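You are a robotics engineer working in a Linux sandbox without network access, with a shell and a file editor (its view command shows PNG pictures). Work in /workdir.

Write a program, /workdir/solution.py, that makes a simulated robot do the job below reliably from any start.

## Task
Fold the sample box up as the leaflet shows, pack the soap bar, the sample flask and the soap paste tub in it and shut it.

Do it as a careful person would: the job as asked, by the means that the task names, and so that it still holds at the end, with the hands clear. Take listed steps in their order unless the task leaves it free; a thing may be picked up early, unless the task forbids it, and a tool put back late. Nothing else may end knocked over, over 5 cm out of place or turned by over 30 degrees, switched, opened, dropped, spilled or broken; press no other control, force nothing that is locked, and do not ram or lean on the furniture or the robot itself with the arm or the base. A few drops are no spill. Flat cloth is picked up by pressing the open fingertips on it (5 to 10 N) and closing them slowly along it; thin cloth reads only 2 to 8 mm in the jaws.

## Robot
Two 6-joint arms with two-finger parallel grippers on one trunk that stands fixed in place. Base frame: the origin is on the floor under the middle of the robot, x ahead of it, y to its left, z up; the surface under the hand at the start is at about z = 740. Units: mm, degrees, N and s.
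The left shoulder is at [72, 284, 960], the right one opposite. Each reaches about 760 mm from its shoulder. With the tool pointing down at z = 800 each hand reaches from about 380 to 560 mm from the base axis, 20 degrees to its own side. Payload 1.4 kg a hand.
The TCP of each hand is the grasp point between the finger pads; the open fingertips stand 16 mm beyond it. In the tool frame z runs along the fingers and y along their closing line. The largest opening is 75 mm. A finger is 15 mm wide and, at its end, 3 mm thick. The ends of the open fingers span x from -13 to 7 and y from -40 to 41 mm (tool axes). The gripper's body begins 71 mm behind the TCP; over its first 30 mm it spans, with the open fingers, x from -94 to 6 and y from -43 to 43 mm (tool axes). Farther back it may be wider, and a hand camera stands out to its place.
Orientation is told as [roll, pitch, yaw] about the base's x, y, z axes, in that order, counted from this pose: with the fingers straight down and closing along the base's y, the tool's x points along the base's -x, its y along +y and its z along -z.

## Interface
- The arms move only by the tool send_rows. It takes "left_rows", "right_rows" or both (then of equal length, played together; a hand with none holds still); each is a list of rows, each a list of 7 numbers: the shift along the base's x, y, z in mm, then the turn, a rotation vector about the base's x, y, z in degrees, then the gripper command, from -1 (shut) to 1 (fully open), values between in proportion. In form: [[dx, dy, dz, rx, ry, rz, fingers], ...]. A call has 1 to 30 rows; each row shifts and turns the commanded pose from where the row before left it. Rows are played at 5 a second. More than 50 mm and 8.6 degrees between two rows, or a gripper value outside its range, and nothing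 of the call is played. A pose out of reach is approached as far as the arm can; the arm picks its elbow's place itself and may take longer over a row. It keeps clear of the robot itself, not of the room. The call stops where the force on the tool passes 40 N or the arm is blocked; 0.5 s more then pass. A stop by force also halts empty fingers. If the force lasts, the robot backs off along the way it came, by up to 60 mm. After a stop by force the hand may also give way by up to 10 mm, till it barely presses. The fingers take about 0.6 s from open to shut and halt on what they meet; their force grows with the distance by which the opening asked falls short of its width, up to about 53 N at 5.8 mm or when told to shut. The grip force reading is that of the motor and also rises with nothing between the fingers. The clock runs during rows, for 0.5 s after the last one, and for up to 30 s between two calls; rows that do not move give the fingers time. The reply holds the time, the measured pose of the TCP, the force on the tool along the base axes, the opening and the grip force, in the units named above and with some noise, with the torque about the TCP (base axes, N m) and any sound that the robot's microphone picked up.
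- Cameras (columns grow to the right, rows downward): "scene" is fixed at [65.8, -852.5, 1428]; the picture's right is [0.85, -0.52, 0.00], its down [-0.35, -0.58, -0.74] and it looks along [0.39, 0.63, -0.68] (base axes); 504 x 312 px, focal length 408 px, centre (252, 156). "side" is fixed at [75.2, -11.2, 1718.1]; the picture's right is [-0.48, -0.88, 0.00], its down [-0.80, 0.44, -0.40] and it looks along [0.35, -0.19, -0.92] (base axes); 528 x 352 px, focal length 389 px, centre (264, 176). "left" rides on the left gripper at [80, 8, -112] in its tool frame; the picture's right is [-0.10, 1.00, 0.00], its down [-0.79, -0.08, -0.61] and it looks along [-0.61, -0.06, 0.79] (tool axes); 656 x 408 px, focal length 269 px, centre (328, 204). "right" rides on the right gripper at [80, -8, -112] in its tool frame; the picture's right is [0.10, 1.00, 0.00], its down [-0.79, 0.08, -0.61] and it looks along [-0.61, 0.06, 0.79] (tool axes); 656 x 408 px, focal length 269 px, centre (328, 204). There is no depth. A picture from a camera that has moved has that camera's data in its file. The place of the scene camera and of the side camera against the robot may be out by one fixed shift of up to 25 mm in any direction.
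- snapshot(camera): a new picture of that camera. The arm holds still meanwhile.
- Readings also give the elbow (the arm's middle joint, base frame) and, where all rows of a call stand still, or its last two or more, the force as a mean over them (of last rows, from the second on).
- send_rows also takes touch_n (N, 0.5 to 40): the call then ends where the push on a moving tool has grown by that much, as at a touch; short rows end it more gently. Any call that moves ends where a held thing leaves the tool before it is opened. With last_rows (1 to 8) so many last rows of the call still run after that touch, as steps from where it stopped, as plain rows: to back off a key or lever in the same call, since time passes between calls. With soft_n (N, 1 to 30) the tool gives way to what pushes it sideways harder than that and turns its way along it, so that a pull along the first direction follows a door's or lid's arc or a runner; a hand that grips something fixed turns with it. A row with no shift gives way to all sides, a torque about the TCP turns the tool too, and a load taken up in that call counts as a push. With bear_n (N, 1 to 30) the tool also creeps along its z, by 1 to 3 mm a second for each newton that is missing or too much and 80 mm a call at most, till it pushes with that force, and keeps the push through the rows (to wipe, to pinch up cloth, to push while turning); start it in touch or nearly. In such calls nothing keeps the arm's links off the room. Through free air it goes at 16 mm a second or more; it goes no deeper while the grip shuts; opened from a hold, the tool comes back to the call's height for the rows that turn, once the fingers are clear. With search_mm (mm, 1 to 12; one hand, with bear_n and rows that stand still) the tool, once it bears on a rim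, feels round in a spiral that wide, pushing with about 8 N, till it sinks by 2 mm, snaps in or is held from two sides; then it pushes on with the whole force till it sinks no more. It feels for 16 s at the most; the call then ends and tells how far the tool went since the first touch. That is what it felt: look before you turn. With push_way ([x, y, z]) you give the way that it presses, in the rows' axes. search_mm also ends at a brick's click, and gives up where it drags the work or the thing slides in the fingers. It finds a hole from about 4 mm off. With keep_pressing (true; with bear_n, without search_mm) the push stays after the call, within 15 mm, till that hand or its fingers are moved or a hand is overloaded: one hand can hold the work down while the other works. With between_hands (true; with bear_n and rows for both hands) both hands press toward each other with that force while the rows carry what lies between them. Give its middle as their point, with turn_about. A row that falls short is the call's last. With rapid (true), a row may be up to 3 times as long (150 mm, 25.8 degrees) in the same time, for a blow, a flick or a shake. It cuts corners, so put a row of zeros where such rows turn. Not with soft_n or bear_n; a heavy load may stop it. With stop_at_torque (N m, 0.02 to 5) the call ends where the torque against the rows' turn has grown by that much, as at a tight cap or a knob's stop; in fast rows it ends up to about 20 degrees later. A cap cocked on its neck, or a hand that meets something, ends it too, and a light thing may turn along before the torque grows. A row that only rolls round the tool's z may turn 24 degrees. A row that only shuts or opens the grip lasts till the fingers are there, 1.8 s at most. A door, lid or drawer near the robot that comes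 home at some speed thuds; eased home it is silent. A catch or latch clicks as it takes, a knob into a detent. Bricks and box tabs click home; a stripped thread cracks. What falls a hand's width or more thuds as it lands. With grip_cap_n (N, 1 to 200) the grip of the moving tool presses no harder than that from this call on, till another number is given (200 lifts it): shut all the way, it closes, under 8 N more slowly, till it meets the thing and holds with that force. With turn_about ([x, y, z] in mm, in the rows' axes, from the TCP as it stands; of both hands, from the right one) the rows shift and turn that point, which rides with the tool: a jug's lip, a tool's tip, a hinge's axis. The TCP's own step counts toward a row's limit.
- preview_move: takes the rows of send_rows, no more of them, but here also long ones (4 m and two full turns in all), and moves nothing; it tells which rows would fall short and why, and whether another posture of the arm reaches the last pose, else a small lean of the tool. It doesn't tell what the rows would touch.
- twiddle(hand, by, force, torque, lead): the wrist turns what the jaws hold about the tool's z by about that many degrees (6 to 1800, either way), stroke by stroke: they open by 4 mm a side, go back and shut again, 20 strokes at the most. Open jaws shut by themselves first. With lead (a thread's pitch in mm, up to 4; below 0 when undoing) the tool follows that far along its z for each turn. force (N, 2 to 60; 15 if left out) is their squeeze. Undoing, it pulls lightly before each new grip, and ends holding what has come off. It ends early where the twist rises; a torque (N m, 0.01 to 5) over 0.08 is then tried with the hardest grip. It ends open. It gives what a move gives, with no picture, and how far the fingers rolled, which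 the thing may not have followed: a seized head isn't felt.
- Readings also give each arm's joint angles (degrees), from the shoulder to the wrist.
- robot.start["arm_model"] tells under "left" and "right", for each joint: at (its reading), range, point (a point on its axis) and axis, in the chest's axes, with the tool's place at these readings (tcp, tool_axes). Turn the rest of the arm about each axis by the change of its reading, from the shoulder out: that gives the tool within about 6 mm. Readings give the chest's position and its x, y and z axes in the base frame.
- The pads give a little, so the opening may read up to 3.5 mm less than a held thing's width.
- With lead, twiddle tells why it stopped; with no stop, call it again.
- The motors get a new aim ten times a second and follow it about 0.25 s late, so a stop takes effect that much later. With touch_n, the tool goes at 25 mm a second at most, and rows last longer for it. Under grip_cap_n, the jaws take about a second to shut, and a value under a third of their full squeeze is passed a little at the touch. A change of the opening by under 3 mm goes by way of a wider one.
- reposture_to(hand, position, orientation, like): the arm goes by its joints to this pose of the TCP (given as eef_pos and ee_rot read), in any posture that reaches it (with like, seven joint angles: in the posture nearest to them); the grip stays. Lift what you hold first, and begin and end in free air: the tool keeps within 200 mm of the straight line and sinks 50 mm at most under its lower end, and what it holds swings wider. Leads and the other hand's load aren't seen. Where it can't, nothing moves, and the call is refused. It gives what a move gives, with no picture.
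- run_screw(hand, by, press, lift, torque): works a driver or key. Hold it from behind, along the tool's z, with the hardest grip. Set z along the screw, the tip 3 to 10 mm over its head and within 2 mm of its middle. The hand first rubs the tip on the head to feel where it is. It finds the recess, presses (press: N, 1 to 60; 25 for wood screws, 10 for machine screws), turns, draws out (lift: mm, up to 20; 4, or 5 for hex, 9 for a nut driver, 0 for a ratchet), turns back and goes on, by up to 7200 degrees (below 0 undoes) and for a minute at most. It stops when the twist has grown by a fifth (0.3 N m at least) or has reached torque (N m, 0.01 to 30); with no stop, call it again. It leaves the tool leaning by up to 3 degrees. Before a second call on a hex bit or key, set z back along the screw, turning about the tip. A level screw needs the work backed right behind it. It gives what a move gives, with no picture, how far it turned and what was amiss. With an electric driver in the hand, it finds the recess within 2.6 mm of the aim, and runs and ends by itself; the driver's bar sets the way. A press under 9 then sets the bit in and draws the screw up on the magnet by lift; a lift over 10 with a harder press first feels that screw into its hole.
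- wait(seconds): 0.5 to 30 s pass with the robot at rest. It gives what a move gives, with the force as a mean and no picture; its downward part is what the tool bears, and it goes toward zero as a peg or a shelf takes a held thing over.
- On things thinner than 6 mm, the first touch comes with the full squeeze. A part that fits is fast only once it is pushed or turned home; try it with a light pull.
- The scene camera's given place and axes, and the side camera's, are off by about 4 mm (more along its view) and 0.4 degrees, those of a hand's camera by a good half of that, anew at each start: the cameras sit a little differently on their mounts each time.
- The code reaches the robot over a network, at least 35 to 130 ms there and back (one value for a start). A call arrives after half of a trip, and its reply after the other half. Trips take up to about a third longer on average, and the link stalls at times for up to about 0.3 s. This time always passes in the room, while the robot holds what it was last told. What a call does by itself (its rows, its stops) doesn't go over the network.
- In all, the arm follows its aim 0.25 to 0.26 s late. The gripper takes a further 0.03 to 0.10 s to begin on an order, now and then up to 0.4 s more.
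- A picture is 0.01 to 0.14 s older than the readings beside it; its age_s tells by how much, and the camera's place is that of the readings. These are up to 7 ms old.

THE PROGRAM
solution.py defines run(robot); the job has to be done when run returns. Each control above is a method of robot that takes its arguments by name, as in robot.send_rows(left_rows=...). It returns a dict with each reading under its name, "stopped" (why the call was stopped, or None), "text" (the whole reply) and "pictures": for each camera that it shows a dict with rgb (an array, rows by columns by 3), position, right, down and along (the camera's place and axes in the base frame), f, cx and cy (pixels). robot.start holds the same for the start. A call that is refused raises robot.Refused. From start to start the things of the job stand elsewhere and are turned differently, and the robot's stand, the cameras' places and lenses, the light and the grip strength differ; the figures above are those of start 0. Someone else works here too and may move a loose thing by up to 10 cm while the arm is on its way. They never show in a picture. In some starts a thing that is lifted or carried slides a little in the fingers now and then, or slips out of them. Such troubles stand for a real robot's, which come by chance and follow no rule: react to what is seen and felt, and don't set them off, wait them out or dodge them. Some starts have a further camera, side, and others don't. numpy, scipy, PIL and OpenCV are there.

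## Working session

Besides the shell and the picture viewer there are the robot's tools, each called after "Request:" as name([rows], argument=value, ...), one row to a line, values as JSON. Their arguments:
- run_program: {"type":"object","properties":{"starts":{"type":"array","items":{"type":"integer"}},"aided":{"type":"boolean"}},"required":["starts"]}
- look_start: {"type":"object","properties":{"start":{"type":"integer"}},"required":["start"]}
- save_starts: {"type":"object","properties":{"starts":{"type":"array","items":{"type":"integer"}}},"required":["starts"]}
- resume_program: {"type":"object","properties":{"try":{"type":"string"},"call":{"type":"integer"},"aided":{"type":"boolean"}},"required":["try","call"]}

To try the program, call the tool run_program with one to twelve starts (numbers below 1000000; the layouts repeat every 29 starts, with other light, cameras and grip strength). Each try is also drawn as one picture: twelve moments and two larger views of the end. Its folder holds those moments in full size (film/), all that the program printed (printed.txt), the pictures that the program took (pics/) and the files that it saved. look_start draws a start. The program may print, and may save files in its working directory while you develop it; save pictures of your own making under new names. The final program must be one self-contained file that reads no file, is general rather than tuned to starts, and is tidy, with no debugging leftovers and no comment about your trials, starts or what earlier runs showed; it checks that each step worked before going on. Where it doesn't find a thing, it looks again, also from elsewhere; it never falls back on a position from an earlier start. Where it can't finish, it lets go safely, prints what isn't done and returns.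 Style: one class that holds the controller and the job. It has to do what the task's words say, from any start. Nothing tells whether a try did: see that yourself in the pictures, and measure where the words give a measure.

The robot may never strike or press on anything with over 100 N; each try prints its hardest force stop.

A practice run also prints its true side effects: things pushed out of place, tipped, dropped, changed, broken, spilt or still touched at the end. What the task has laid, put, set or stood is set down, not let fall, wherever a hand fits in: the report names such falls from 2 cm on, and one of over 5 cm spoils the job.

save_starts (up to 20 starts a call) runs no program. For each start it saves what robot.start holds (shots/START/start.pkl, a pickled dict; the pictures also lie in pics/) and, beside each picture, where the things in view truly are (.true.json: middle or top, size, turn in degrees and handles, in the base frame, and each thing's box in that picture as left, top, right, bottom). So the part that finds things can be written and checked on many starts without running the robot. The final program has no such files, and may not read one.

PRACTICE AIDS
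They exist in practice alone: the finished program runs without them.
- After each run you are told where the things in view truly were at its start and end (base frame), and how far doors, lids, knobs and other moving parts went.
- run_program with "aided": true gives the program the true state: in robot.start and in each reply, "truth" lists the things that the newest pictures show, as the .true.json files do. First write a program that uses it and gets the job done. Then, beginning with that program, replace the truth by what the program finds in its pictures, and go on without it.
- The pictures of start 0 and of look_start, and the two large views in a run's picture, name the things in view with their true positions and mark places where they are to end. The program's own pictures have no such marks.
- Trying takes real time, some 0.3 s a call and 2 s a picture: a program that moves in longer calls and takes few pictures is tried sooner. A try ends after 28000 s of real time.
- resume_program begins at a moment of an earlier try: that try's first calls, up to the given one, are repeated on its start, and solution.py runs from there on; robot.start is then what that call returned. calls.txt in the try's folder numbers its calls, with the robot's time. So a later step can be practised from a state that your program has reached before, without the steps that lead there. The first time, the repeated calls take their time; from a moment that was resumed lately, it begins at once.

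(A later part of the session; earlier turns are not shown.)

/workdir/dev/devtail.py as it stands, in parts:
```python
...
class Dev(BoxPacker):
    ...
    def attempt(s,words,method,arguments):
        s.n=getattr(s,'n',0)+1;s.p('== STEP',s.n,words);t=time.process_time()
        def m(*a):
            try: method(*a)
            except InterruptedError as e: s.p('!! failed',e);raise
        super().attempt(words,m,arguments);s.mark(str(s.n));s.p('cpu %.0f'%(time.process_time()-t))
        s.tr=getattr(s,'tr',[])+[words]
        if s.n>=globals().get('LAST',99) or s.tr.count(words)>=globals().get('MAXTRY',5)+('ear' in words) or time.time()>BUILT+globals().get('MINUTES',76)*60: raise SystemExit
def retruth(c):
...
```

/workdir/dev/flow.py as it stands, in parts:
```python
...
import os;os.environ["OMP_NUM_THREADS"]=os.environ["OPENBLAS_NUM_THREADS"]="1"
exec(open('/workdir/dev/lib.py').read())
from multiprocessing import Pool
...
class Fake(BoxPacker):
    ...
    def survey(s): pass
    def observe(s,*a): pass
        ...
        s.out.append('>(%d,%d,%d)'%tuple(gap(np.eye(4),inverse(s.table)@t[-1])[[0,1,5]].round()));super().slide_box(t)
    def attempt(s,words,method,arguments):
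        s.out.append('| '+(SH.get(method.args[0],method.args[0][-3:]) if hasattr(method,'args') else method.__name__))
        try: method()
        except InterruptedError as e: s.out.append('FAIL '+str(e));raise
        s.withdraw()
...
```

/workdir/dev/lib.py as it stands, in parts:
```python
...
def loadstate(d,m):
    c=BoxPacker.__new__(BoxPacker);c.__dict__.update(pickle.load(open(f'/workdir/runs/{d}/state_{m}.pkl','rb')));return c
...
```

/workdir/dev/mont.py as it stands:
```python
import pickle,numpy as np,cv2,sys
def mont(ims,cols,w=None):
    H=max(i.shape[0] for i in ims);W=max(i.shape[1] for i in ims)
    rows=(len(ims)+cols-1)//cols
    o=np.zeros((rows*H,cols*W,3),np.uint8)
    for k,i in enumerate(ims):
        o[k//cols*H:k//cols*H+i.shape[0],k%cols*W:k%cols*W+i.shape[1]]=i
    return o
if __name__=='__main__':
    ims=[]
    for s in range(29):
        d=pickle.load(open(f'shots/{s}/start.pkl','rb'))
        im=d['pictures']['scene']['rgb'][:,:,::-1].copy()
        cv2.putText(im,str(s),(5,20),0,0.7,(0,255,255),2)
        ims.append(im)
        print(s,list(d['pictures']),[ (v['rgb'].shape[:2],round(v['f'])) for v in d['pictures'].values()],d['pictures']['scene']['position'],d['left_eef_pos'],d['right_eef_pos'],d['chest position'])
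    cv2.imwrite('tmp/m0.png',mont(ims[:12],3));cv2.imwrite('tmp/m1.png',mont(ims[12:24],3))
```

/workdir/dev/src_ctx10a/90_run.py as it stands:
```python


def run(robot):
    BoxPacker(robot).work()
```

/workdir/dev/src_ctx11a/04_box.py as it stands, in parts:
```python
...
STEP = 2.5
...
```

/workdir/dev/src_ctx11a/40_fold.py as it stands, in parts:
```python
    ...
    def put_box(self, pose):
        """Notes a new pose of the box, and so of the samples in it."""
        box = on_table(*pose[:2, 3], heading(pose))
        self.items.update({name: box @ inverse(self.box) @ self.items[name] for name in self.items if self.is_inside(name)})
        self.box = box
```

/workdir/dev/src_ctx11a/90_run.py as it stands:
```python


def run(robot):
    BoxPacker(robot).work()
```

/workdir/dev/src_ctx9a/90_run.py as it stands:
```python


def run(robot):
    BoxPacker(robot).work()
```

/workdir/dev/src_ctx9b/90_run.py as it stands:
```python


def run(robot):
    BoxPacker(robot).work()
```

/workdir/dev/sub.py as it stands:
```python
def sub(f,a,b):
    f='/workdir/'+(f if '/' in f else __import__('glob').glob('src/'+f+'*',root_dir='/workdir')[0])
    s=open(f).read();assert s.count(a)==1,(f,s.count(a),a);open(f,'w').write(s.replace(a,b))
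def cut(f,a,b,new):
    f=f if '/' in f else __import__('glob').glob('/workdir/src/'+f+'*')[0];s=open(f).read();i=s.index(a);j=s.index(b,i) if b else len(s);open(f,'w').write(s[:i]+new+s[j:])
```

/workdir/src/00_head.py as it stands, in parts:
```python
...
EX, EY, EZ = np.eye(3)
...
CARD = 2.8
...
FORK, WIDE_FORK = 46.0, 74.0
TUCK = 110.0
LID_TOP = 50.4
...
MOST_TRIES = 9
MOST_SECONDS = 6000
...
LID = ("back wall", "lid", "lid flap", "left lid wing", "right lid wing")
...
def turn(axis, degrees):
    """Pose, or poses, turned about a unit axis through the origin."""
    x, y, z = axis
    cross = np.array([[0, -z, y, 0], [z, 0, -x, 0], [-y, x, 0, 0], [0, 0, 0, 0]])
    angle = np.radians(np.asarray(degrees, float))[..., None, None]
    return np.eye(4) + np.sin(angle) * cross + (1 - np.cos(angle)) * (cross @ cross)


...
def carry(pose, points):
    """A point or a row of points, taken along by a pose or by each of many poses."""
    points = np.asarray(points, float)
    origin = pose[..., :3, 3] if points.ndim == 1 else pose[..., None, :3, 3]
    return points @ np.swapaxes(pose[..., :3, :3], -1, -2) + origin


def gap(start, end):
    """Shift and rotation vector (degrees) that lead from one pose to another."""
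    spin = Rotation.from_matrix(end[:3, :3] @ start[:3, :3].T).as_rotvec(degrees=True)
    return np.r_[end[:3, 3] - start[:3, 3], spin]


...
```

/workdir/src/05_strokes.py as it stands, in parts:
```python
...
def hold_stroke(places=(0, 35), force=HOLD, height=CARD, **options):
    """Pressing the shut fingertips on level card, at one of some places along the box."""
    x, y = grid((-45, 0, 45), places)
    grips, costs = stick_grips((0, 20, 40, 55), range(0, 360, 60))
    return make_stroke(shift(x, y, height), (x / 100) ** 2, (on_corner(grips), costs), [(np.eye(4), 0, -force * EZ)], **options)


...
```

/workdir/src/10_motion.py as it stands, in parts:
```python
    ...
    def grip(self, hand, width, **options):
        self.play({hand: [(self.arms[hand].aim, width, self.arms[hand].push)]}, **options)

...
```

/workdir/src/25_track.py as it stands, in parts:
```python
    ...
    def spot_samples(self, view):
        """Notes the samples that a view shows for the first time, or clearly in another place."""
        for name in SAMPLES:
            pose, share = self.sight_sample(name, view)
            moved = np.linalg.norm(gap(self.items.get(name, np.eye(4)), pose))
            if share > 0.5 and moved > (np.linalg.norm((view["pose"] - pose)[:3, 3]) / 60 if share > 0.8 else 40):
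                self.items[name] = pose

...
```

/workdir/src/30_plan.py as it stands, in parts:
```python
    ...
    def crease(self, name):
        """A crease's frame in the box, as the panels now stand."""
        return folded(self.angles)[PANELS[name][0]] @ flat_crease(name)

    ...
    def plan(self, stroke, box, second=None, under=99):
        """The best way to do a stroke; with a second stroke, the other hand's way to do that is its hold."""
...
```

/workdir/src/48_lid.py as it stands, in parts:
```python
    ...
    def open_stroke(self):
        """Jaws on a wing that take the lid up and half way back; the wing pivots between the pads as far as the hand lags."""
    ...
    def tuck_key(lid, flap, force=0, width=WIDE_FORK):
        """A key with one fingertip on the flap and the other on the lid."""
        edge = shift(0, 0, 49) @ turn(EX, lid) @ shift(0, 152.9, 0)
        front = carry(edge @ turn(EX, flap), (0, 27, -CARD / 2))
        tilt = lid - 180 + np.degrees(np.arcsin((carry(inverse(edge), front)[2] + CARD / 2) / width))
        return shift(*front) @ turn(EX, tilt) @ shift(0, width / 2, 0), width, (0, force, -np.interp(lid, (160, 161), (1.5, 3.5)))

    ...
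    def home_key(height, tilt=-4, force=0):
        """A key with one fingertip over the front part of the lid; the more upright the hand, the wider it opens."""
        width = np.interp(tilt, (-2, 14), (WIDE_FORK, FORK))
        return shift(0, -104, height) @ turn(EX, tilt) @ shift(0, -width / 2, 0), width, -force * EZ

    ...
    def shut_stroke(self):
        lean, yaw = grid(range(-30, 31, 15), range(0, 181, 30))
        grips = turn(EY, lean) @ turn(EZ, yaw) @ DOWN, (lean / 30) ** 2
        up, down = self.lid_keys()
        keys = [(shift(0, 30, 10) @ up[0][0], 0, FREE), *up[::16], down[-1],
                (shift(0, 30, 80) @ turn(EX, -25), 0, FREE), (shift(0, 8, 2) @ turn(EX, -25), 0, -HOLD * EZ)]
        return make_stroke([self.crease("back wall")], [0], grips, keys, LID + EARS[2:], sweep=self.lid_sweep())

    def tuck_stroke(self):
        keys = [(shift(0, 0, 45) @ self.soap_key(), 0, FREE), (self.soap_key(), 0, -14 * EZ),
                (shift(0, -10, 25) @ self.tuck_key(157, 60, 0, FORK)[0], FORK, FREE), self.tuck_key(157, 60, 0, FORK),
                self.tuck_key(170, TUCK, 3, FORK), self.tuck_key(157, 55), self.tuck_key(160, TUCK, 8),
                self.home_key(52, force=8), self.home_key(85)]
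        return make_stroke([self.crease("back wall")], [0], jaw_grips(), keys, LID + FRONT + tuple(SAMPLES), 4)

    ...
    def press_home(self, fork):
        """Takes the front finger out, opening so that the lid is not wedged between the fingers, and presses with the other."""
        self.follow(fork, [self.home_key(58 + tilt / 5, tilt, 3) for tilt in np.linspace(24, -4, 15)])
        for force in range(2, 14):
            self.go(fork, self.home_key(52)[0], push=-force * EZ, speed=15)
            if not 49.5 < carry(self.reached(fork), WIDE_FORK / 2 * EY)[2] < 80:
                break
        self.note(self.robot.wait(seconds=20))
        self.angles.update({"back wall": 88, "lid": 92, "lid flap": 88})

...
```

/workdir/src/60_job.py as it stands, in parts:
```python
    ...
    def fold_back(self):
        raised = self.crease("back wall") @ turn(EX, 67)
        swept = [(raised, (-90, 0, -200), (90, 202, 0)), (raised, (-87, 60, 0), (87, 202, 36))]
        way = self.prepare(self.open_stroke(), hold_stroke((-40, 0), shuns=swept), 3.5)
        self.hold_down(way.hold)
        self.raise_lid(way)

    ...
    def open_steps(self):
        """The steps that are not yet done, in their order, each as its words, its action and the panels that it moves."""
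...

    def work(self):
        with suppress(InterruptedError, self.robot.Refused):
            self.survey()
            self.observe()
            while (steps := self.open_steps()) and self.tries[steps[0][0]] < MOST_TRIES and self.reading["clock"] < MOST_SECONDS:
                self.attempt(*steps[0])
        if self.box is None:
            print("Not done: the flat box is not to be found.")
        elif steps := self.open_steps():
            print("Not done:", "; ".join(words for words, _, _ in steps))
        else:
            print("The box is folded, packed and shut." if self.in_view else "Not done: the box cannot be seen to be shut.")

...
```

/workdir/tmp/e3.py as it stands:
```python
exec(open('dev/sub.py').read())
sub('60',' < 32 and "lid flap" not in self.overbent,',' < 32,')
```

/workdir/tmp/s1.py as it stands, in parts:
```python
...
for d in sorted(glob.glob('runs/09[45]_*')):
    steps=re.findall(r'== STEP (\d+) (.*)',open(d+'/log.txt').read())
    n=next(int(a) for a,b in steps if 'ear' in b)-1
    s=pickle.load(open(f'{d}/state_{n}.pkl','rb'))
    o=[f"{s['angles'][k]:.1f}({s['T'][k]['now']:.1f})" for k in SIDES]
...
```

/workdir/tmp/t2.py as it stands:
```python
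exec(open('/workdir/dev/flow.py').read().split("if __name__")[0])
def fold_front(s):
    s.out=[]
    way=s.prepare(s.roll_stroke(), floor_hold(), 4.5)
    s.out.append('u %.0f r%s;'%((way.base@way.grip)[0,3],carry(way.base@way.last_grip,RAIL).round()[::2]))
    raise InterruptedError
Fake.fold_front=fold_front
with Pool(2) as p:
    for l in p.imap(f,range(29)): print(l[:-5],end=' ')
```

```bash
cd /workdir; cat > tmp/e4.py <<'E'
exec(open('dev/sub.py').read())
cut('60','    def work(self):','    def attempt(','''    def work(self):
        self.survey()
        self.observe()
        while self.in_view and (steps := self.open_steps()):
            if self.tries[steps[0][0]] >= MOST_TRIES or self.reading["clock"] > MOST_SECONDS:
                print("Not done:", "; ".join(words for words, _, _ in steps))
                return
            self.attempt(*steps[0])
        print("The box is folded, packed and shut." if self.in_view else "Not done: the box is not to be seen, so it is not known to be shut.")

''')
E
python3 tmp/e4.py; cat dev/fs; cat dev/flow.py 2>/dev/null | head -70; cat > tmp/t1.py <<'E'
exec(open('/workdir/dev/lib.py').read())
import re
for d in sorted(glob.glob('runs/095_*'))+['runs/094_start31','runs/094_start55','runs/094_start52']:
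    steps=re.findall(r'== STEP (\d+) (.*)',open(d+'/log.txt').read())
    o=[]
    for key in ('back wall','shut'):
        n=next((int(a) for a,b in steps if key in b),None)
        if not n or not os.path.exists(f'{d}/state_{n}.pkl'): continue
        c=loadstate(d[5:],n-1);c.box0=c.box;c.put_box(loadstate(d[5:],n).box);c.variant=0
        if key=='shut': w=c.plan(c.shut_stroke(),c.box,c.tuck_stroke())
        else:
            raised = c.crease("back wall") @ turn(EX, 67)
            swept = [(raised, (-90, 0, -200), (90, 202, 0)), (raised, (-87, 60, 0), (87, 202, 36))]
            w=c.plan(c.open_stroke(),c.box,hold_stroke((-40,0),shuns=swept));w0=c.plan(c.open_stroke(),c.box,hold_stroke((-40,0)))
            o.append(w0 and round(w0.cost,1))
        o.append(w and (round(w.cost,1),round(w.hold.cost,1)))
    print(d[-11:],*o)
E
python3 tmp/t1.py 2>&1 | sed 's/np.float64//g'
```

```text
#!/bin/bash
cd /workdir; timeout 570 python3 dev/flow.py "$@" 2>&1| grep -v "^The box" > tmp/flow.txt; awk '{n=gsub(/>\(/,">("); s=$0; if (s ~ /FAIL|LEE|Not |Error/) print "\n",$1,$2,$3,n,substr(s,length(s)-130); else printf "%s ok(%d %s) ", $1,n,$3}' tmp/flow.txt
# offline planning of the whole flow: python3 dev/flow.py k k k
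import os;os.environ["OMP_NUM_THREADS"]=os.environ["OPENBLAS_NUM_THREADS"]="1"
exec(open('/workdir/dev/lib.py').read())
from multiprocessing import Pool
agreement=lambda *a:[0,0]
class Fake(BoxPacker):
    def play(s,tracks,**k):
        names=[sys._getframe(i).f_code.co_name for i in (1,2,3,4)]
        for h,t in tracks.items():
            m=min(leeway(q) for q,*_ in t)
            if m<0: s.out.append('LEE%d(%s)'%(m,[f for f in names if f not in('go','move','follow','grip')][0]))
            a=s.arms[h];a.aim,a.width,a.push=t[-1]
            if 'lift' in names: s.reading[h+'_gripper_force']=19;s.reading[h+'_width']=a.width+18 if names[0]=='grip' else s.reading[h+'_width']
            else: s.reading[h+'_width']=a.width+(9 if 'roll_front' in names else 40 if len(a.load) or k.get('grip_cap_n')==40 else 0)
        return True
    def true_joints(s,h): return s.arms[h].aim
    def note(s,r): pass
    def look(s,c): pass
    def survey(s): pass
    def observe(s,*a): pass
    def check_box(s,w): pass
    def find_sample(s,n): pass
    def track_sample(s,*v): return True
    def check_card(s,h): pass
    def check_sample(s,*a): pass
    def prepare(s,*a,**k):
        w=super().prepare(*a,**k);s.out.append('%s%.1f'%(w.hand[0],w.cost));return w
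    def transfer(s,n,w): s.out.append('%s%.1f'%(w.hand[0],w.cost));super().transfer(n,w)
    def slide_box(s,t):
        s.out.append('>(%d,%d,%d)'%tuple(gap(np.eye(4),inverse(s.table)@t[-1])[[0,1,5]].round()));super().slide_box(t)
    def attempt(s,words,method,arguments):
        s.out.append('| '+(SH.get(method.args[0],method.args[0][-3:]) if hasattr(method,'args') else method.__name__))
        try: method()
        except InterruptedError as e: s.out.append('FAIL '+str(e));raise
        s.withdraw()
def f(k):
    c=offline(k);c.__class__=Fake;c.out=[];c.clicks=2;c.robot.wait=lambda **k:0;t=time.time()
    try: c.work()
    except InterruptedError: pickle.dump((c.box,c.angles,c.items),open(f'/workdir/tmp/fail{k}.pkl','wb'))
    return '%d (%d) %.0fs '%(k,TB[k][2],time.time()-t)+' '.join(c.out)
if __name__=='__main__':
  with Pool(2) as p:
    for l in p.imap(f,[int(a) for a in sys.argv[1:]] or range(29)): print(l,flush=True)
095_start31
095_start32 6.6 ((7.0), (1.8)) ((0.0), (0.0))
095_start38 4.0 ((4.0), (2.0)) ((0.3), (0.0))
095_start41 4.8 None ((1.0), (0.0))
095_start42 4.8 ((4.8), (0.8)) ((1.1), (0.1))
095_start43 3.6 ((3.6), (2.1)) ((0.9), (0.0))
095_start45 4.3 ((8.6), (7.2)) ((0.6), (0.0))
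095_start50 4.8 ((5.3), (3.9)) ((0.3), (0.0))
095_start54 3.6 ((8.2), (5.2)) ((0.4), (0.1))
095_start56 4.3 None None
095_start58 1.5 ((1.5), (0.6)) ((2.0), (0.0))
095_start62 3.3 ((3.6), (1.6)) ((1.0), (0.0))
094_start31 5.3 None
094_start55 5.0 None ((1.9), (0.0))
094_start52 5.5 ((5.6), (4.3))
```

```bash
cd /workdir; sed -i "s/state_{n}.pkl'): continue/state_{n}.pkl'): return d,/" tmp/t1.py; timeout 300 python3 tmp/t1.py 2>&1
```

```text
runs/095_start31
095_start32 0 3.4 hold 0.6 [0. 0.] [-355.  -60. -180.] 2 13s
095_start38 46 3.8 hold 2.0 [45.  0.] [-295.  -30.  150.] 2 7s
095_start41 90 5.0 hold 3.6 [45.  0.] [-335. -180.   90.] 5 7s
095_start42 45 4.7 hold 1.1 [-45.   0.] [-335.  -60.  -30.] 3 13s
095_start43 45 3.6 hold 2.2 [0. 0.] [-275.  -30.  160.] 2 5s
095_start45 45 5.7 hold 3.7 [-45. -40.] [-375. -240.  -20.] 3 12s
095_start50 45 3.4 hold 1.6 [45.  0.] [-235.   30.  140.] 1 1s
095_start54 45 3.6 hold 1.2 [45.  0.] [-275.  -60.  140.] 2 4s
095_start56 90 6.1 hold 4.0 [ 45. -40.] [-335. -120.   80.] 4 11s
095_start58 0 3.7 hold 0.6 [ 45. -40.] [-255.  120. -170.] 2 10s
095_start62 0 3.5 hold 1.6 [-45.   0.] [-315.  120.    0.] 2 8s
094_start31 90 5.6 hold 5.1 [45.  0.] [-335. -150.   80.] 5 7s
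094_start55 90 6.0 hold 5.6 [45.  0.] [-335.  -90.  110.] 8 10s
094_start52 90 4.7 hold 4.0 [45.  0.] [-355.   30. -180.] 3 6s
```

```bash
cd /workdir; sed -e 's/^import re/import re\n_sg=stick_grips\ndef stick_grips(a,b=None): return _sg((0,15,30,45,55),range(0,360,30))/' -e "s/sorted(glob.glob('runs\/095_\*'))/['runs\/095_start41','runs\/095_start45','runs\/095_start56']/" tmp/t1.py > tmp/t2.py; timeout 300 python3 tmp/t2.py 2>&1; grep -n -A6 "^def tightness" src/*.py
```

```text
095_start41 90 5.0 hold 4.3 [45.  0.] [-335. -180.   90.] 5 7s
095_start45 45 4.9 hold 2.2 [0. 0.] [-375. -180.  -40.] 3 22s
095_start56 90 5.6 hold 4.3 [ 45. -40.] [-335. -120.   80.] 4 8s
094_start31 90 6.3 hold 4.8 [ 45. -40.] [-335. -150.   80.] 5 8s
094_start55 90 4.5 hold 2.8 [45.  0.] [-335. -120.  100.] 7 8s
094_start52 90 2.6 hold 2.0 [45.  0.] [-295.    0. -160.] 3 7s
src/00_head.py:262:def tightness(spare, ample):
src/00_head.py-263-    """What it costs to have less room to spare than is ample."""
src/00_head.py-264-    return 4 * np.clip(1 - spare / ample, 0, 1) ** 3 + 99 * (spare < 0)
src/00_head.py-265-
src/00_head.py-266-
src/00_head.py-267-def flat_crease(name):
src/00_head.py-268-    """A crease's frame on the flat blank: x along it, y toward its panel, z up."""
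```

```bash
cd /workdir; for s in "54 24 26" "42 27 30" "58 31 32"; do set -- $s; W=300 dev/st 095_start$1 $2 $3 | grep -E "STEP|sample |vis|chks"; done; for s in "42 10 11" "56 6 6"; do set -- $s; W=260 dev/st 095_start$1 $2 $3 | grep -B3 -A1 " stop " | cut -c1-260; done; cat src/04s_samples.py
```

```text
== STEP 24 pack the soap paste tub
 sample soap paste tub 1.00 [4.4 2.5 0.5]
 chks soap paste tub 1.00 [4.4 2.5 0.5] [5.2 3.2 0.5] [5.2 3. 0.5]
 vis obs 4s [-0.3 -0.3 -0.2] flap=65(61) tub[-0. -2. 22.]
== STEP 25 pack the soap paste tub
 sample soap paste tub 1.00 [0.2 0.2 -2.5]
 vis obs 4s [-0.2 -0.9 -0.2] flap=64(61) tub[-0. -2. 22.]
== STEP 26 pack the soap paste tub
 sample soap paste tub 1.00 [-0.4 0.1 -2.5]
 vis obs 4s [-0.5 -0.9 -0.2] flap=64(61)
== STEP 27 pack the soap bar
 sample soap bar 1.00 [-0.3 1.3 -3.]
 vis obs 28s [-0.6 -0.6 -0.] bw=52(46) tub[2. -3. 22.]
== STEP 28 pack the soap paste tub
 sample soap paste tub 1.00 [0.8 1. -2.5]
 vis obs 5s [-0.6 1.4 -0.] flap=73(70)
== STEP 29 pack the soap paste tub
 sample soap paste tub 1.00 [1.2 0.7 -2.5]
 vis obs 3s [-0.5 0.9 -0.]
== STEP 30 pack the soap paste tub
 sample soap paste tub 1.00 [2.2 2.8 -2.5]
 vis obs 3s [0.3 -0.2 0.2] flap=74(70)
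== STEP 31 shut the lid
 vis chk [-2.5 0.8 -0.2]
!! vision obs 8s [5.2 -3.2 -0.7] flap=90(81) Lw=100(96) Rw=135(95) tub[-7. -2. 22.]
== STEP 32 pack the soap paste tub
 sample soap paste tub 0.94 [-2.8 -0.2 -2.5]
!! vision obs 7s [7. 3.3 -0.8] Lbe=95(88) Rbe=84(88) bw=54(48) flap=53(81) Lw=89(96) Rw=134(95)
 vis obs 3s [0.6 -2. -0.2]
 way right cost 3.04 base [91.5 78.2 1.4] z [-0. -0.6 -0.8] x [-0. 0.8 -0.6]
 way left cost 0.89 base [45. 250. 2.8] z [-0.3 0.2 -0.9] x [-1. -0. 0.3]
382 stop left hand out of reach, approached as far as the arm can: row 11 (row 11: the arm would meet the robot's body; short by 5.0 mm and 1.0 degrees) w0.1 g38 w30.0 g0 
384  L[38 254 31] e[0. 0. 0.] F[0 0 0] w0.1 g38
--
 vis obs 2s [-0.9 -3.6 -0.3]
MARK 10 call 390
== STEP 11 fold the right back ear in
391 stop left hand out of reach, approached as far as the arm can: row 11 (row 11: the arm would meet the robot's body; short by 4.0 mm and 1.0 degrees) w0.1 g38 w30.0 g0 
393  L[39 256 29] e[0. 0. 0.] F[0 0 -1] w0.1 g38
== STEP 6 fold the right front ear in
210 stop right hand out of reach, approached as far as the arm can: row 26 (row 26: the arm would meet the robot's body; short by 20.0 mm and 2.0 degrees) w74.8 g0 w0.0 g45 
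212  R[-12 186 103] e[0. 0. 0.] F[0 0 0] w0.0 g44
def sample_corners(name):
    """Points that span a sample, from its middle."""
    length, width, height = SAMPLES[name][0]
    radius = 6 if length > width else width / 2
    ring = (radius - 0.6) * COMPASS + np.sign(COMPASS) * (length / 2 - radius, width / 2 - radius, 0)
    points = np.r_[ring + (height / 2 - 2) * EZ, ring - (height / 2 - 2) * EZ]
    if name == "sample flask":
        return np.r_[np.minimum(points, SHOULDER), 9.5 * COMPASS[:, ::-1] + length / 2 * EX]
    return points


def sample_mask(name, view):
    """Where a view has a sample's colours."""
    hue, saturation, value = np.moveaxis(cv2.cvtColor(cv2.GaussianBlur(view["image"], (0, 0), 0.6), cv2.COLOR_RGB2HSV), -1, 0)
    return np.any([(np.abs((hue - middle + 180) % 360 - 180) < spread) & (saturation > least) & (saturation * value > 65 * least)
                   for middle, spread, least in HUES[name]], 0)


def sample_patches(name, view, table):
    """The pixels of the largest patches on the table that have a sample's colours."""
    mask = sample_mask(name, view)
    _, labels, sizes, centres = cv2.connectedComponentsWithStats(cv2.dilate(np.uint8(mask), np.ones((5, 5))))
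    spots = unproject(view, view["pose"], centres, TABLE + 12)
    rays = view["pose"][:3, 3] - spots
    likely = ((block_distance(spots, (table, (*MAT.min(0), -99), (*MAT.max(0), 99))) < 5) & (sizes[:, 4] > 90)
              & (unit(rays)[:, 2] > np.where(np.linalg.norm(rays, axis=1) < 240, 0.15, 0.42)))
    return [np.argwhere(mask & (labels == i))[:, ::-1] for i in np.argsort(-sizes[:, 4]) if i and likely[i]][:3]


def lies_within(name, view, patch, pose):
    """Whether a patch lies within the silhouette of a sample at a pose."""
    outline = project(view, view["pose"], carry(pose, 1.2 * sample_corners(name)))
    return np.all((patch @ COMPASS[:, :2].T).max(0) < (outline @ COMPASS[:, :2].T).max(0))


def fit_sample(name, view, patch):
    """The pose in which a sample's silhouette spans a patch of its colours, and the share of the silhouette that then fits."""
    reaches, corners = patch @ COMPASS[:, :2].T, sample_corners(name)
    clear = sample(view["covered"], patch[reaches.argmax(0)] + 3 * COMPASS[:, :2], 1) == 0
    middle = unproject(view, view["pose"], patch.mean(0), TABLE + 12)
    scale = 0.6 + 2 * view["f"] / np.linalg.norm(view["pose"][:3, 3] - middle)

    def pose(x, yaw, height):
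        return on_table(*(middle[:2] + x[:2]), yaw + x[2]) @ shift(0, 0, SAMPLES[name][0][2] / 2 + height)

    def misfit(x, *start):
        lack = (project(view, view["pose"], carry(pose(x, *start), corners)) @ COMPASS[:, :2].T).max(0) - reaches.max(0) - 0.8
        return np.r_[np.where(clear, lack, np.minimum(lack, 0)) / scale, x / 30]

    fits = [(least_squares(misfit, np.zeros(3), args=start, loss="cauchy", max_nfev=15), start) for start in zip(*grid(range(0, 360, 60), (0, 24)))]
    fit, start = min(fits, key=lambda fit: fit[0].cost * (1 + fit[1][1] / 12))
    return pose(fit.x, *start), np.mean(clear & (np.abs(fit.fun[:-3]) < 1.2))
```

```bash
cd /workdir; cat > tmp/e6.py <<'E'
exec(open('dev/sub.py').read())
sub('25','moved = np.linalg.norm(gap(self.items.get(name, np.eye(4)), pose))','moved = np.linalg.norm(gap(self.items.get(name, np.eye(4)), pose) * (1, 1, 0, 1, 1, 1))')
E
python3 tmp/e6.py; dev/fs 27 1; cut -c1-1500 tmp/flow.txt; cat > tmp/t3.py <<'E'
exec(open('/workdir/dev/lib.py').read())
for d,n in (('095_start41',26),('095_start62',21),('095_start45',23)):
    c=loadstate(d,n);c.variant=0
    w=c.plan(hold_stroke((-25,), 6, LID_TOP + CARD, touches=LID),c.box);print(w.hand,w.cost,w.base[:3,3],w.grip[:3,2])
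for lid in (169,172,178):
    k,w,p=c.tuck_key(lid,TUCK,1,FORK);print(carry(k,[-w/2*EY,w/2*EY]).ravel(),p)
for t in np.linspace(24,-4,15):
    k,w,p=c.home_key(58+t/5,t,3);print(t,w,carry(k,[-w/2*EY,w/2*EY]).ravel())
E
python3 tmp/t3.py; cat dev/build.py
```

```text
27 ok(10 80s) 1 ok(9 54s) 27 (90) 80s | Ls l0.4 | Rs l0.6 | Lfe | Lfe | Lfe >(-315,-60,40) l2.3 | Rfe | Lbe | Lbe >(-315,-60,20) r1.8 | Rbe | Rbe >(-315,-90,50) l3.5 | iw >(-335,-120,90) l3.5 | fold_front >(-355,-90,60) l4.6 | Lw >(-215,-90,90) l3.7 | Lw >(-195,-90,90) l1.4 | Rw >(-255,-180,70) r3.4 | Rw >(-195,-240,40) l0.5 | flap l1.1 | fold_back >(-335,-90,80) l5.3 | ask l1.3 | bar l2.1 | bar l0.5 | tub l1.9 | tub l0.8 | shut_box r1.2
1 (46) 54s | Ls l0.6 | Rs l1.1 | Lfe | Rfe | Rfe | Lbe l1.0 >(-255,-120,10) l4.2 | Lbe | Lbe | Rbe | Rbe >(-255,-120,20) l2.7 | iw r1.2 >(-295,-90,-10) r3.5 | fold_front >(-335,-90,-10) r4.4 | Lw >(-215,-210,20) l1.9 | Lw l1.9 | Rw >(-235,-210,10) l0.9 | Rw l0.9 | flap r1.2 >(-215,-270,0) l1.8 | fold_back r0.1 >(-255,-270,10) r5.5 | ask r0.2 | bar r3.3 | bar r0.5 | tub l2.0 | shut_box >(-275,-270,0) l1.3
left 0.0 [  0.  -25.   53.2] [ 0.  0. -1.]
right 0.0 [  0.  -25.   53.2] [ 0.  0. -1.]
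right 0.0 [  0.  -25.   53.2] [ 0.  0. -1.]
[   0.  -147.2   51.3    0.  -105.7   71. ] (0, 1, np.float64(-3.5))
[   0.  -147.2   43.6    0.  -106.7   65.4] (0, 1, np.float64(-3.5))
[   0.  -145.8   28.2    0.  -107.8   54.2] (0, 1, np.float64(-3.5))
24.0 46.0 [   0.  -146.    44.1    0.  -104.    62.8]
22.0 46.0 [   0.  -146.7   45.2    0.  -104.    62.4]
20.0 46.0 [   0.  -147.2   46.3    0.  -104.    62. ]
18.0 46.0 [   0.  -147.7   47.4    0.  -104.    61.6]
16.0 46.0 [   0.  -148.2   48.5    0.  -104.    61.2]
14.0 46.0 [   0.  -148.6   49.7    0.  -104.    60.8]
12.0 49.5 [   0.  -152.4   50.1    0.  -104.    60.4]
10.0 53.0 [   0.  -156.2   50.8    0.  -104.    60. ]
8.0 56.5 [   0.  -160.    51.7    0.  -104.    59.6]
6.0 60.0 [   0.  -163.7   52.9    0.  -104.    59.2]
4.0 63.5 [   0.  -167.3   54.4    0.  -104.    58.8]
2.0 67.0 [   0.  -171.    56.1    0.  -104.    58.4]
0.0 70.5 [   0.  -174.5   58.     0.  -104.    58. ]
-2.0 74.0 [   0.  -178.    60.2    0.  -104.    57.6]
-4.0 74.0 [   0.  -177.8   62.4    0.  -104.    57.2]
import sys,glob,base64,zlib,pickle
src=''.join(open(f).read() for f in sorted(glob.glob('/workdir/src/[0-8]*.py')))
if len(sys.argv)>1:
    src+=open('/workdir/dev/devtail.py').read()
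    st=None;src+='\nBUILT=%d\n'%__import__('time').time()
    if len(sys.argv)>2:
        d=pickle.load(open(f'/workdir/runs/{sys.argv[2]}/state_{sys.argv[3]}.pkl','rb'));d['reading'].pop('pictures',None)
        print('resume call',d['calls']);st=base64.b64encode(zlib.compress(pickle.dumps(d)))
    src+='\nimport base64,zlib\nSTATE=%s\n'%('zlib.decompress(base64.b64decode(%r))'%st if st else None)
    src+=open(f'/workdir/dev/{sys.argv[1]}.py').read()
else: src+=open('/workdir/src/90_run.py').read()
open('/workdir/solution.py','w').write(src)
compile(src,'solution.py','exec')
```

```bash
cd /workdir; cat > tmp/e7.py <<'E'
exec(open('dev/sub.py').read())
sub('48','np.interp(tilt, (-2, 14), (WIDE_FORK, FORK))','np.interp(tilt, (-4, 9, 19), (WIDE_FORK, FORK + 6, FORK))')
sub('48','self.home_key(58 + tilt / 5, tilt, 3)','self.home_key(64, tilt, 3)')
sub('dev/devtail.py',"'MINUTES',76","'MINUTES',70")
E
python3 tmp/e7.py; cat dev/all.py; python3 dev/build.py all; sed -n '/def tuck_flap/,$p' src/48_lid.py
```

```text
def run(robot):
    if time.time()>BUILT+900 and not STATE: return print('late')
    c=Dev(robot,STATE)
    if STATE: c.survey=lambda:None
    t=time.time()
    try: c.work()
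    except SystemExit: pass
    finally: c.p('END began %.0f real %.0f cpu %.0f'%(t-BUILT,time.time()-t,time.process_time()))
    def tuck_flap(self, fork):
        """Bends the flap in with the flat of a finger, leads it past the front wall and draws the other fingertip near.

        Where the flap lands on the wall, the hand comes back and bends it harder; where the lid gives way instead, less hard.
        """
        hard = 4.5 if "lid flap" in self.overbent else 7.5
        self.overbent["lid flap"] = TUCK
        for _ in range(3):
            parts = list(np.linspace((157, self.angles["lid flap"], 0), (160, TUCK, hard), 24))
            self.follow(fork, [self.tuck_key(*part) for part in parts])
            force = hard
            for lid in range(160, 178, 3):
                give = (self.reached(fork) - self.tuck_key(lid, TUCK)[0])[1, 3]
                force = np.clip(force - 0.3 * (give - 5), 2, hard)
                if give > 20:
                    break
                parts += [(part, TUCK, force) for part in np.linspace(lid, lid + 3, 7)]
                self.follow(fork, [self.tuck_key(*part) for part in parts[-7:]])
                _, y, z = carry(self.reached(fork), WIDE_FORK / 2 * EY)
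                if z - LID_TOP < 0.18 * (2 - y):
                    self.follow(fork, [self.tuck_key(lid + 3, TUCK, *part) for part in np.linspace((force / 2, WIDE_FORK), (1, FORK), 8)])
                    return True
            self.follow(fork, [self.tuck_key(lid, flap, force / 4) for lid, flap, force in parts[::-1]])
            hard += 1.5 if give < 6 else -2
        return False

    def press_home(self, fork):
        """Takes the front finger out, opening so that the lid is not wedged between the fingers, and presses with the other."""
        self.follow(fork, [self.home_key(64, tilt, 3) for tilt in np.linspace(24, -4, 15)])
        for force in range(2, 14):
            self.go(fork, self.home_key(52)[0], push=-force * EZ, speed=15)
            if not 49.5 < carry(self.reached(fork), WIDE_FORK / 2 * EY)[2] < 80:
                break
        self.note(self.robot.wait(seconds=20))
        self.angles.update({"back wall": 88, "lid": 92, "lid flap": 88})

    def shut_lid(self, way):
        fork = way.hold
        self.lower_lid(way, fork)
        fork.base = fork.base @ shift(0, self.back_up_box(way), 0)
        self.follow(fork, [self.tuck_key(157, self.angles["lid flap"], 0, width) for width in np.linspace(FORK, WIDE_FORK, 8)])
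        if self.tuck_flap(fork):
            self.press_home(fork)
        self.go(fork)
        self.go(fork, shift(0, 0, 33) @ self.reached(fork), speed=30)
        self.go(way)
        self.go(way, shift(0, 25, 70) @ self.reached(way))
```

```bash
cd /workdir && python3 dev/build.py all && ls -la solution.py
```

```text
-rw-r--r-- 1 agent agent 125066 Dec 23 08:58 solution.py
```

Request:
run_program(starts=[59,64,65,66,97,75,76,51,53,57,60,85], aided=true)

```text
start 59: the program ran to its end; ended at 2702 s after 1109 calls; force stops 0; side effects: none; picture: runs/096_start59/film.png
truly, at the start (base frame, mm): sample box middle [328.0, 129.0, 741.0], turned 52.0 degrees; soap bar middle [562.0, -18.0, 751.0], turned -15.0 degrees; sample box inside top [327.0, 130.0, 743.0], turned 52.0 degrees; sample flask middle [517.0, -173.0, 750.0], turned 105.0 degrees; soap paste tub middle [625.0, 111.0, 750.0], turned 176.0 degrees; sample box right side middle [400.0, 221.0, 741.0], turned to 0.0 degrees (shut 90.0, open 0.0); sample box right back ear middle [316.0, 286.0, 741.0], turned to 0.0 degrees (shut 90.0, open 0.0); sample box back wall middle [244.0, 194.0, 741.0], turned to -0.0 degrees (shut 90.0, open 0.0); box folding leaflet middle [470.0, 357.0, 873.0], turned -45.0 degrees; sample box right front ear middle [484.0, 155.0, 741.0], turned to -0.0 degrees (shut 90.0, open 0.0); sample box front wall middle [412.0, 64.0, 741.0], turned to -0.0 degrees (shut 90.0, open 0.0); sample box left front ear middle [342.0, -28.0, 741.0], turned to -0.0 degrees (shut 90.0, open 0.0); sample box wall top middle [434.0, 47.0, 741.0], turned to -0.0 degrees (shut 90.0, open 0.0); sample box left side middle [257.0, 37.0, 741.0], turned to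 0.0 degrees (shut 90.0, open 0.0); sample box right lid wing middle [227.0, 342.0, 741.0], turned to 0.0 degrees (shut 90.0, open 0.0); sample box lid middle [165.0, 256.0, 741.0], turned to 0.0 degrees (shut 90.0, open 0.0)
truly, at the end (base frame, mm): sample box middle [349.0, 13.0, 741.0], turned 16.0 degrees; soap bar middle [388.0, 3.0, 754.0], turned 15.0 degrees; sample box inside top [349.0, 15.0, 743.0], turned 16.0 degrees; sample flask middle [338.0, 55.0, 753.0], turned -164.0 degrees; soap paste tub middle [319.0, -18.0, 753.0], turned 76.0 degrees; box folding leaflet middle [470.0, 357.0, 873.0], turned -45.0 degrees; sample box back wall middle [326.0, 92.0, 766.0], turned to 87.6 degrees (shut 90.0, open 0.0); sample box right back ear middle [389.0, 106.0, 766.0], turned to 89.4 degrees (shut 90.0, open 0.0); sample box left front ear middle [311.0, -80.0, 766.0], turned to 89.6 degrees (shut 90.0, open 0.0); sample box wall top middle [371.0, -62.0, 791.0], turned to 85.1 degrees (shut 90.0, open 0.0); sample box left back ear middle [266.0, 70.0, 766.0], turned to 89.4 degrees (shut 90.0, open 0.0); sample box front wall middle [372.0, -66.0, 766.0], turned to 89.4 degrees (shut 90.0, open 0.0); sample box inner wall middle [370.0, -59.0, 767.0], turned to 94.1 degrees (shut 90.0, open 0.0); sample box lid flap middle [369.0, -54.0, 764.0], turned to 84.8 degrees (shut 90.0, open 0.0); sample box lid middle [347.0, 20.0, 787.0], turned to 94.9 degrees (shut 90.0, open 0.0); sample box right front ear middle [431.0, -45.0, 766.0], turned to 89.6 degrees (shut 90.0, open 0.0)
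truly, parts that move: sample box right side turns from 90 (shut) to 0 (open) degrees: 0 at the start, 0 to 139.2 on the way, 89.7 at the end; sample box right back ear turns from 90 (shut) to 0 (open) degrees: 0 at the start, -6.8 to 148.7 on the way, 89.4 at the end; sample box back wall turns from 90 (shut) to 0 (open) degrees: -0 at the start, -2.4 to 90.5 on the way, 87.6 at the end; sample box right front ear turns from 90 (shut) to 0 (open) degrees: -0 at the start, -6.7 to 149 on the way, 89.6 at the end; sample box front wall turns from 90 (shut) to 0 (open) degrees: -0 at the start, -0.2 to 90.6 on the way, 89.4 at the end; sample box left front ear turns from 90 (shut) to 0 (open) degrees: -0 at the start, -3.4 to 150 on the way, 89.6 at the end; sample box wall top turns from 90 (shut) to 0 (open) degrees: -0 at the start, -1.4 to 87.9 on the way, 85.1 at the end; sample box left side turns from 90 (shut) to 0 (open) degrees: 0 at the start, 0 to 137 on the way, 89.7 at the end
Could not fold the left side up: the card slipped out of the fingers
Could not crease the inner wall: the card slipped out of the fingers
Could not fold the lid flap in: the card slipped out of the fingers
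Could not fold the back wall up: no arm can get at it
The box is folded, packed and shut.

start 64: the program ran to its end; ended at 2375 s after 973 calls; force stops 0; side effects: none; picture: runs/096_start64/film.png
truly, at the start (base frame, mm): sample box middle [421.0, 28.0, 741.0], turned 46.0 degrees; soap bar middle [612.0, -209.0, 751.0], turned 79.0 degrees; sample box inside top [420.0, 30.0, 743.0], turned 46.0 degrees; sample flask middle [637.0, -32.0, 750.0], turned -75.0 degrees; soap paste tub middle [725.0, -109.0, 750.0], turned 119.0 degrees; sample box back wall middle [345.0, 102.0, 741.0], turned to -0.0 degrees (shut 90.0, open 0.0); sample box left back ear middle [264.0, 19.0, 741.0], turned to 0.0 degrees (shut 90.0, open 0.0); sample box lid middle [272.0, 173.0, 741.0], turned to 0.0 degrees (shut 90.0, open 0.0); sample box left lid wing middle [196.0, 99.0, 741.0], turned to 0.0 degrees (shut 90.0, open 0.0); sample box left side middle [340.0, -55.0, 741.0], turned to 0.0 degrees (shut 90.0, open 0.0); sample box right back ear middle [426.0, 185.0, 741.0], turned to 0.0 degrees (shut 90.0, open 0.0); sample box right lid wing middle [344.0, 251.0, 741.0], turned to 0.0 degrees (shut 90.0, open 0.0); sample box right side middle [502.0, 112.0, 741.0], turned to 0.0 degrees (shut 90.0, open 0.0); sample box lid flap middle [203.0, 240.0, 741.0], turned to 0.0 degrees (shut 90.0, open 0.0); sample box left front ear middle [417.0, -130.0, 741.0], turned to -0.0 degrees (shut 90.0, open 0.0); sample box front wall middle [497.0, -46.0, 741.0], turned to -0.0 degrees (shut 90.0, open 0.0)
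truly, at the end (base frame, mm): sample box middle [363.0, 119.0, 741.0], turned -165.0 degrees; soap bar middle [325.0, 125.0, 754.0], turned 15.0 degrees; sample box inside top [363.0, 118.0, 743.0], turned -165.0 degrees; sample flask middle [390.0, 82.0, 753.0], turned 16.0 degrees; soap paste tub middle [395.0, 152.0, 753.0], turned -77.0 degrees; sample box wall top middle [342.0, 195.0, 791.0], turned to 86.2 degrees (shut 90.0, open 0.0); sample box front wall middle [341.0, 198.0, 766.0], turned to 89.4 degrees (shut 90.0, open 0.0); sample box right front ear middle [282.0, 179.0, 766.0], turned to 89.6 degrees (shut 90.0, open 0.0); sample box inner wall middle [343.0, 192.0, 767.0], turned to 93.0 degrees (shut 90.0, open 0.0); sample box lid flap middle [345.0, 187.0, 764.0], turned to 85.1 degrees (shut 90.0, open 0.0); sample box left front ear middle [403.0, 212.0, 766.0], turned to 89.6 degrees (shut 90.0, open 0.0); sample box lid middle [365.0, 113.0, 787.0], turned to 94.6 degrees (shut 90.0, open 0.0); sample box right side middle [275.0, 95.0, 766.0], turned to 89.6 degrees (shut 90.0, open 0.0); sample box right lid wing middle [281.0, 92.0, 769.0], turned to 92.7 degrees (shut 90.0, open 0.0); sample box left lid wing middle [447.0, 137.0, 769.0], turned to 95.0 degrees (shut 90.0, open 0.0); sample box left side middle [451.0, 144.0, 766.0], turned to 89.6 degrees (shut 90.0, open 0.0)
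truly, parts that move: sample box back wall turns from 90 (shut) to 0 (open) degrees: -0 at the start, -1.6 to 90.5 on the way, 87.6 at the end; sample box left back ear turns from 90 (shut) to 0 (open) degrees: 0 at the start, -6.8 to 149.9 on the way, 89.6 at the end; sample box lid turns from 90 (shut) to 0 (open) degrees: 0 at the start, -1.3 to 94.6 on the way, 94.6 at the end; sample box left lid wing turns from 90 (shut) to 0 (open) degrees: 0 at the start, 0 to 161.4 on the way, 95 at the end; sample box left side turns from 90 (shut) to 0 (open) degrees: 0 at the start, 0 to 139.3 on the way, 89.6 at the end; sample box right back ear turns from 90 (shut) to 0 (open) degrees: 0 at the start, -6.9 to 149.7 on the way, 89.6 at the end; sample box right lid wing turns from 90 (shut) to 0 (open) degrees: 0 at the start, 0 to 157.5 on the way, 92.7 at the end; sample box right side turns from 90 (shut) to 0 (open) degrees: 0 at the start, 0 to 139.3 on the way, 89.6 at the end
The box is folded, packed and shut.

start 65: the program ran to its end; ended at 2416 s after 1024 calls; force stops 0; side effects: none; picture: runs/096_start65/film.png
truly, at the start (base frame, mm): sample box middle [360.0, 25.0, 741.0], turned 54.0 degrees; soap bar middle [569.0, -196.0, 751.0], turned 43.0 degrees; sample box inside top [359.0, 26.0, 743.0], turned 54.0 degrees; sample flask middle [681.0, -124.0, 750.0], turned -165.0 degrees; soap paste tub middle [586.0, -77.0, 750.0], turned 100.0 degrees; sample box back wall middle [274.0, 87.0, 741.0], turned to -0.0 degrees (shut 90.0, open 0.0); sample box right back ear middle [343.0, 181.0, 741.0], turned to 0.0 degrees (shut 90.0, open 0.0); sample box right side middle [428.0, 119.0, 741.0], turned to 0.0 degrees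 (shut 90.0, open 0.0); sample box lid middle [192.0, 146.0, 741.0], turned to 0.0 degrees (shut 90.0, open 0.0); sample box right lid wing middle [252.0, 234.0, 741.0], turned to 0.0 degrees (shut 90.0, open 0.0); sample box left front ear middle [379.0, -132.0, 741.0], turned to -0.0 degrees (shut 90.0, open 0.0); sample box left back ear middle [206.0, -7.0, 741.0], turned to 0.0 degrees (shut 90.0, open 0.0); sample box left side middle [292.0, -69.0, 741.0], turned to 0.0 degrees (shut 90.0, open 0.0); sample box left lid wing middle [128.0, 63.0, 741.0], turned to 0.0 degrees (shut 90.0, open 0.0); sample box front wall middle [446.0, -38.0, 741.0], turned to -0.0 degrees (shut 90.0, open 0.0); sample box right front ear middle [515.0, 55.0, 741.0], turned to -0.0 degrees (shut 90.0, open 0.0)
truly, at the end (base frame, mm): sample box middle [497.0, -92.0, 741.0], turned 53.0 degrees; soap bar middle [493.0, -130.0, 754.0], turned 52.0 degrees; sample box inside top [496.0, -91.0, 743.0], turned 53.0 degrees; sample flask middle [468.0, -46.0, 753.0], turned 52.0 degrees; soap paste tub middle [534.0, -76.0, 753.0], turned 154.0 degrees; box folding leaflet middle [533.0, 297.0, 873.0], turned -44.0 degrees; sample box left lid wing middle [441.0, -159.0, 769.0], turned to 88.4 degrees (shut 90.0, open 0.0); sample box left side middle [442.0, -165.0, 766.0], turned to 89.5 degrees (shut 90.0, open 0.0); sample box left back ear middle [396.0, -96.0, 766.0], turned to 89.5 degrees (shut 90.0, open 0.0); sample box left front ear middle [522.0, -189.0, 766.0], turned to 89.6 degrees (shut 90.0, open 0.0); sample box lid middle [492.0, -88.0, 788.0], turned to 93.7 degrees (shut 90.0, open 0.0); sample box wall top middle [560.0, -140.0, 791.0], turned to 82.8 degrees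 (shut 90.0, open 0.0); sample box back wall middle [432.0, -42.0, 766.0], turned to 88.0 degrees (shut 90.0, open 0.0); sample box inner wall middle [557.0, -137.0, 767.0], turned to 96.3 degrees (shut 90.0, open 0.0); sample box lid flap middle [553.0, -135.0, 766.0], turned to 86.1 degrees (shut 90.0, open 0.0)
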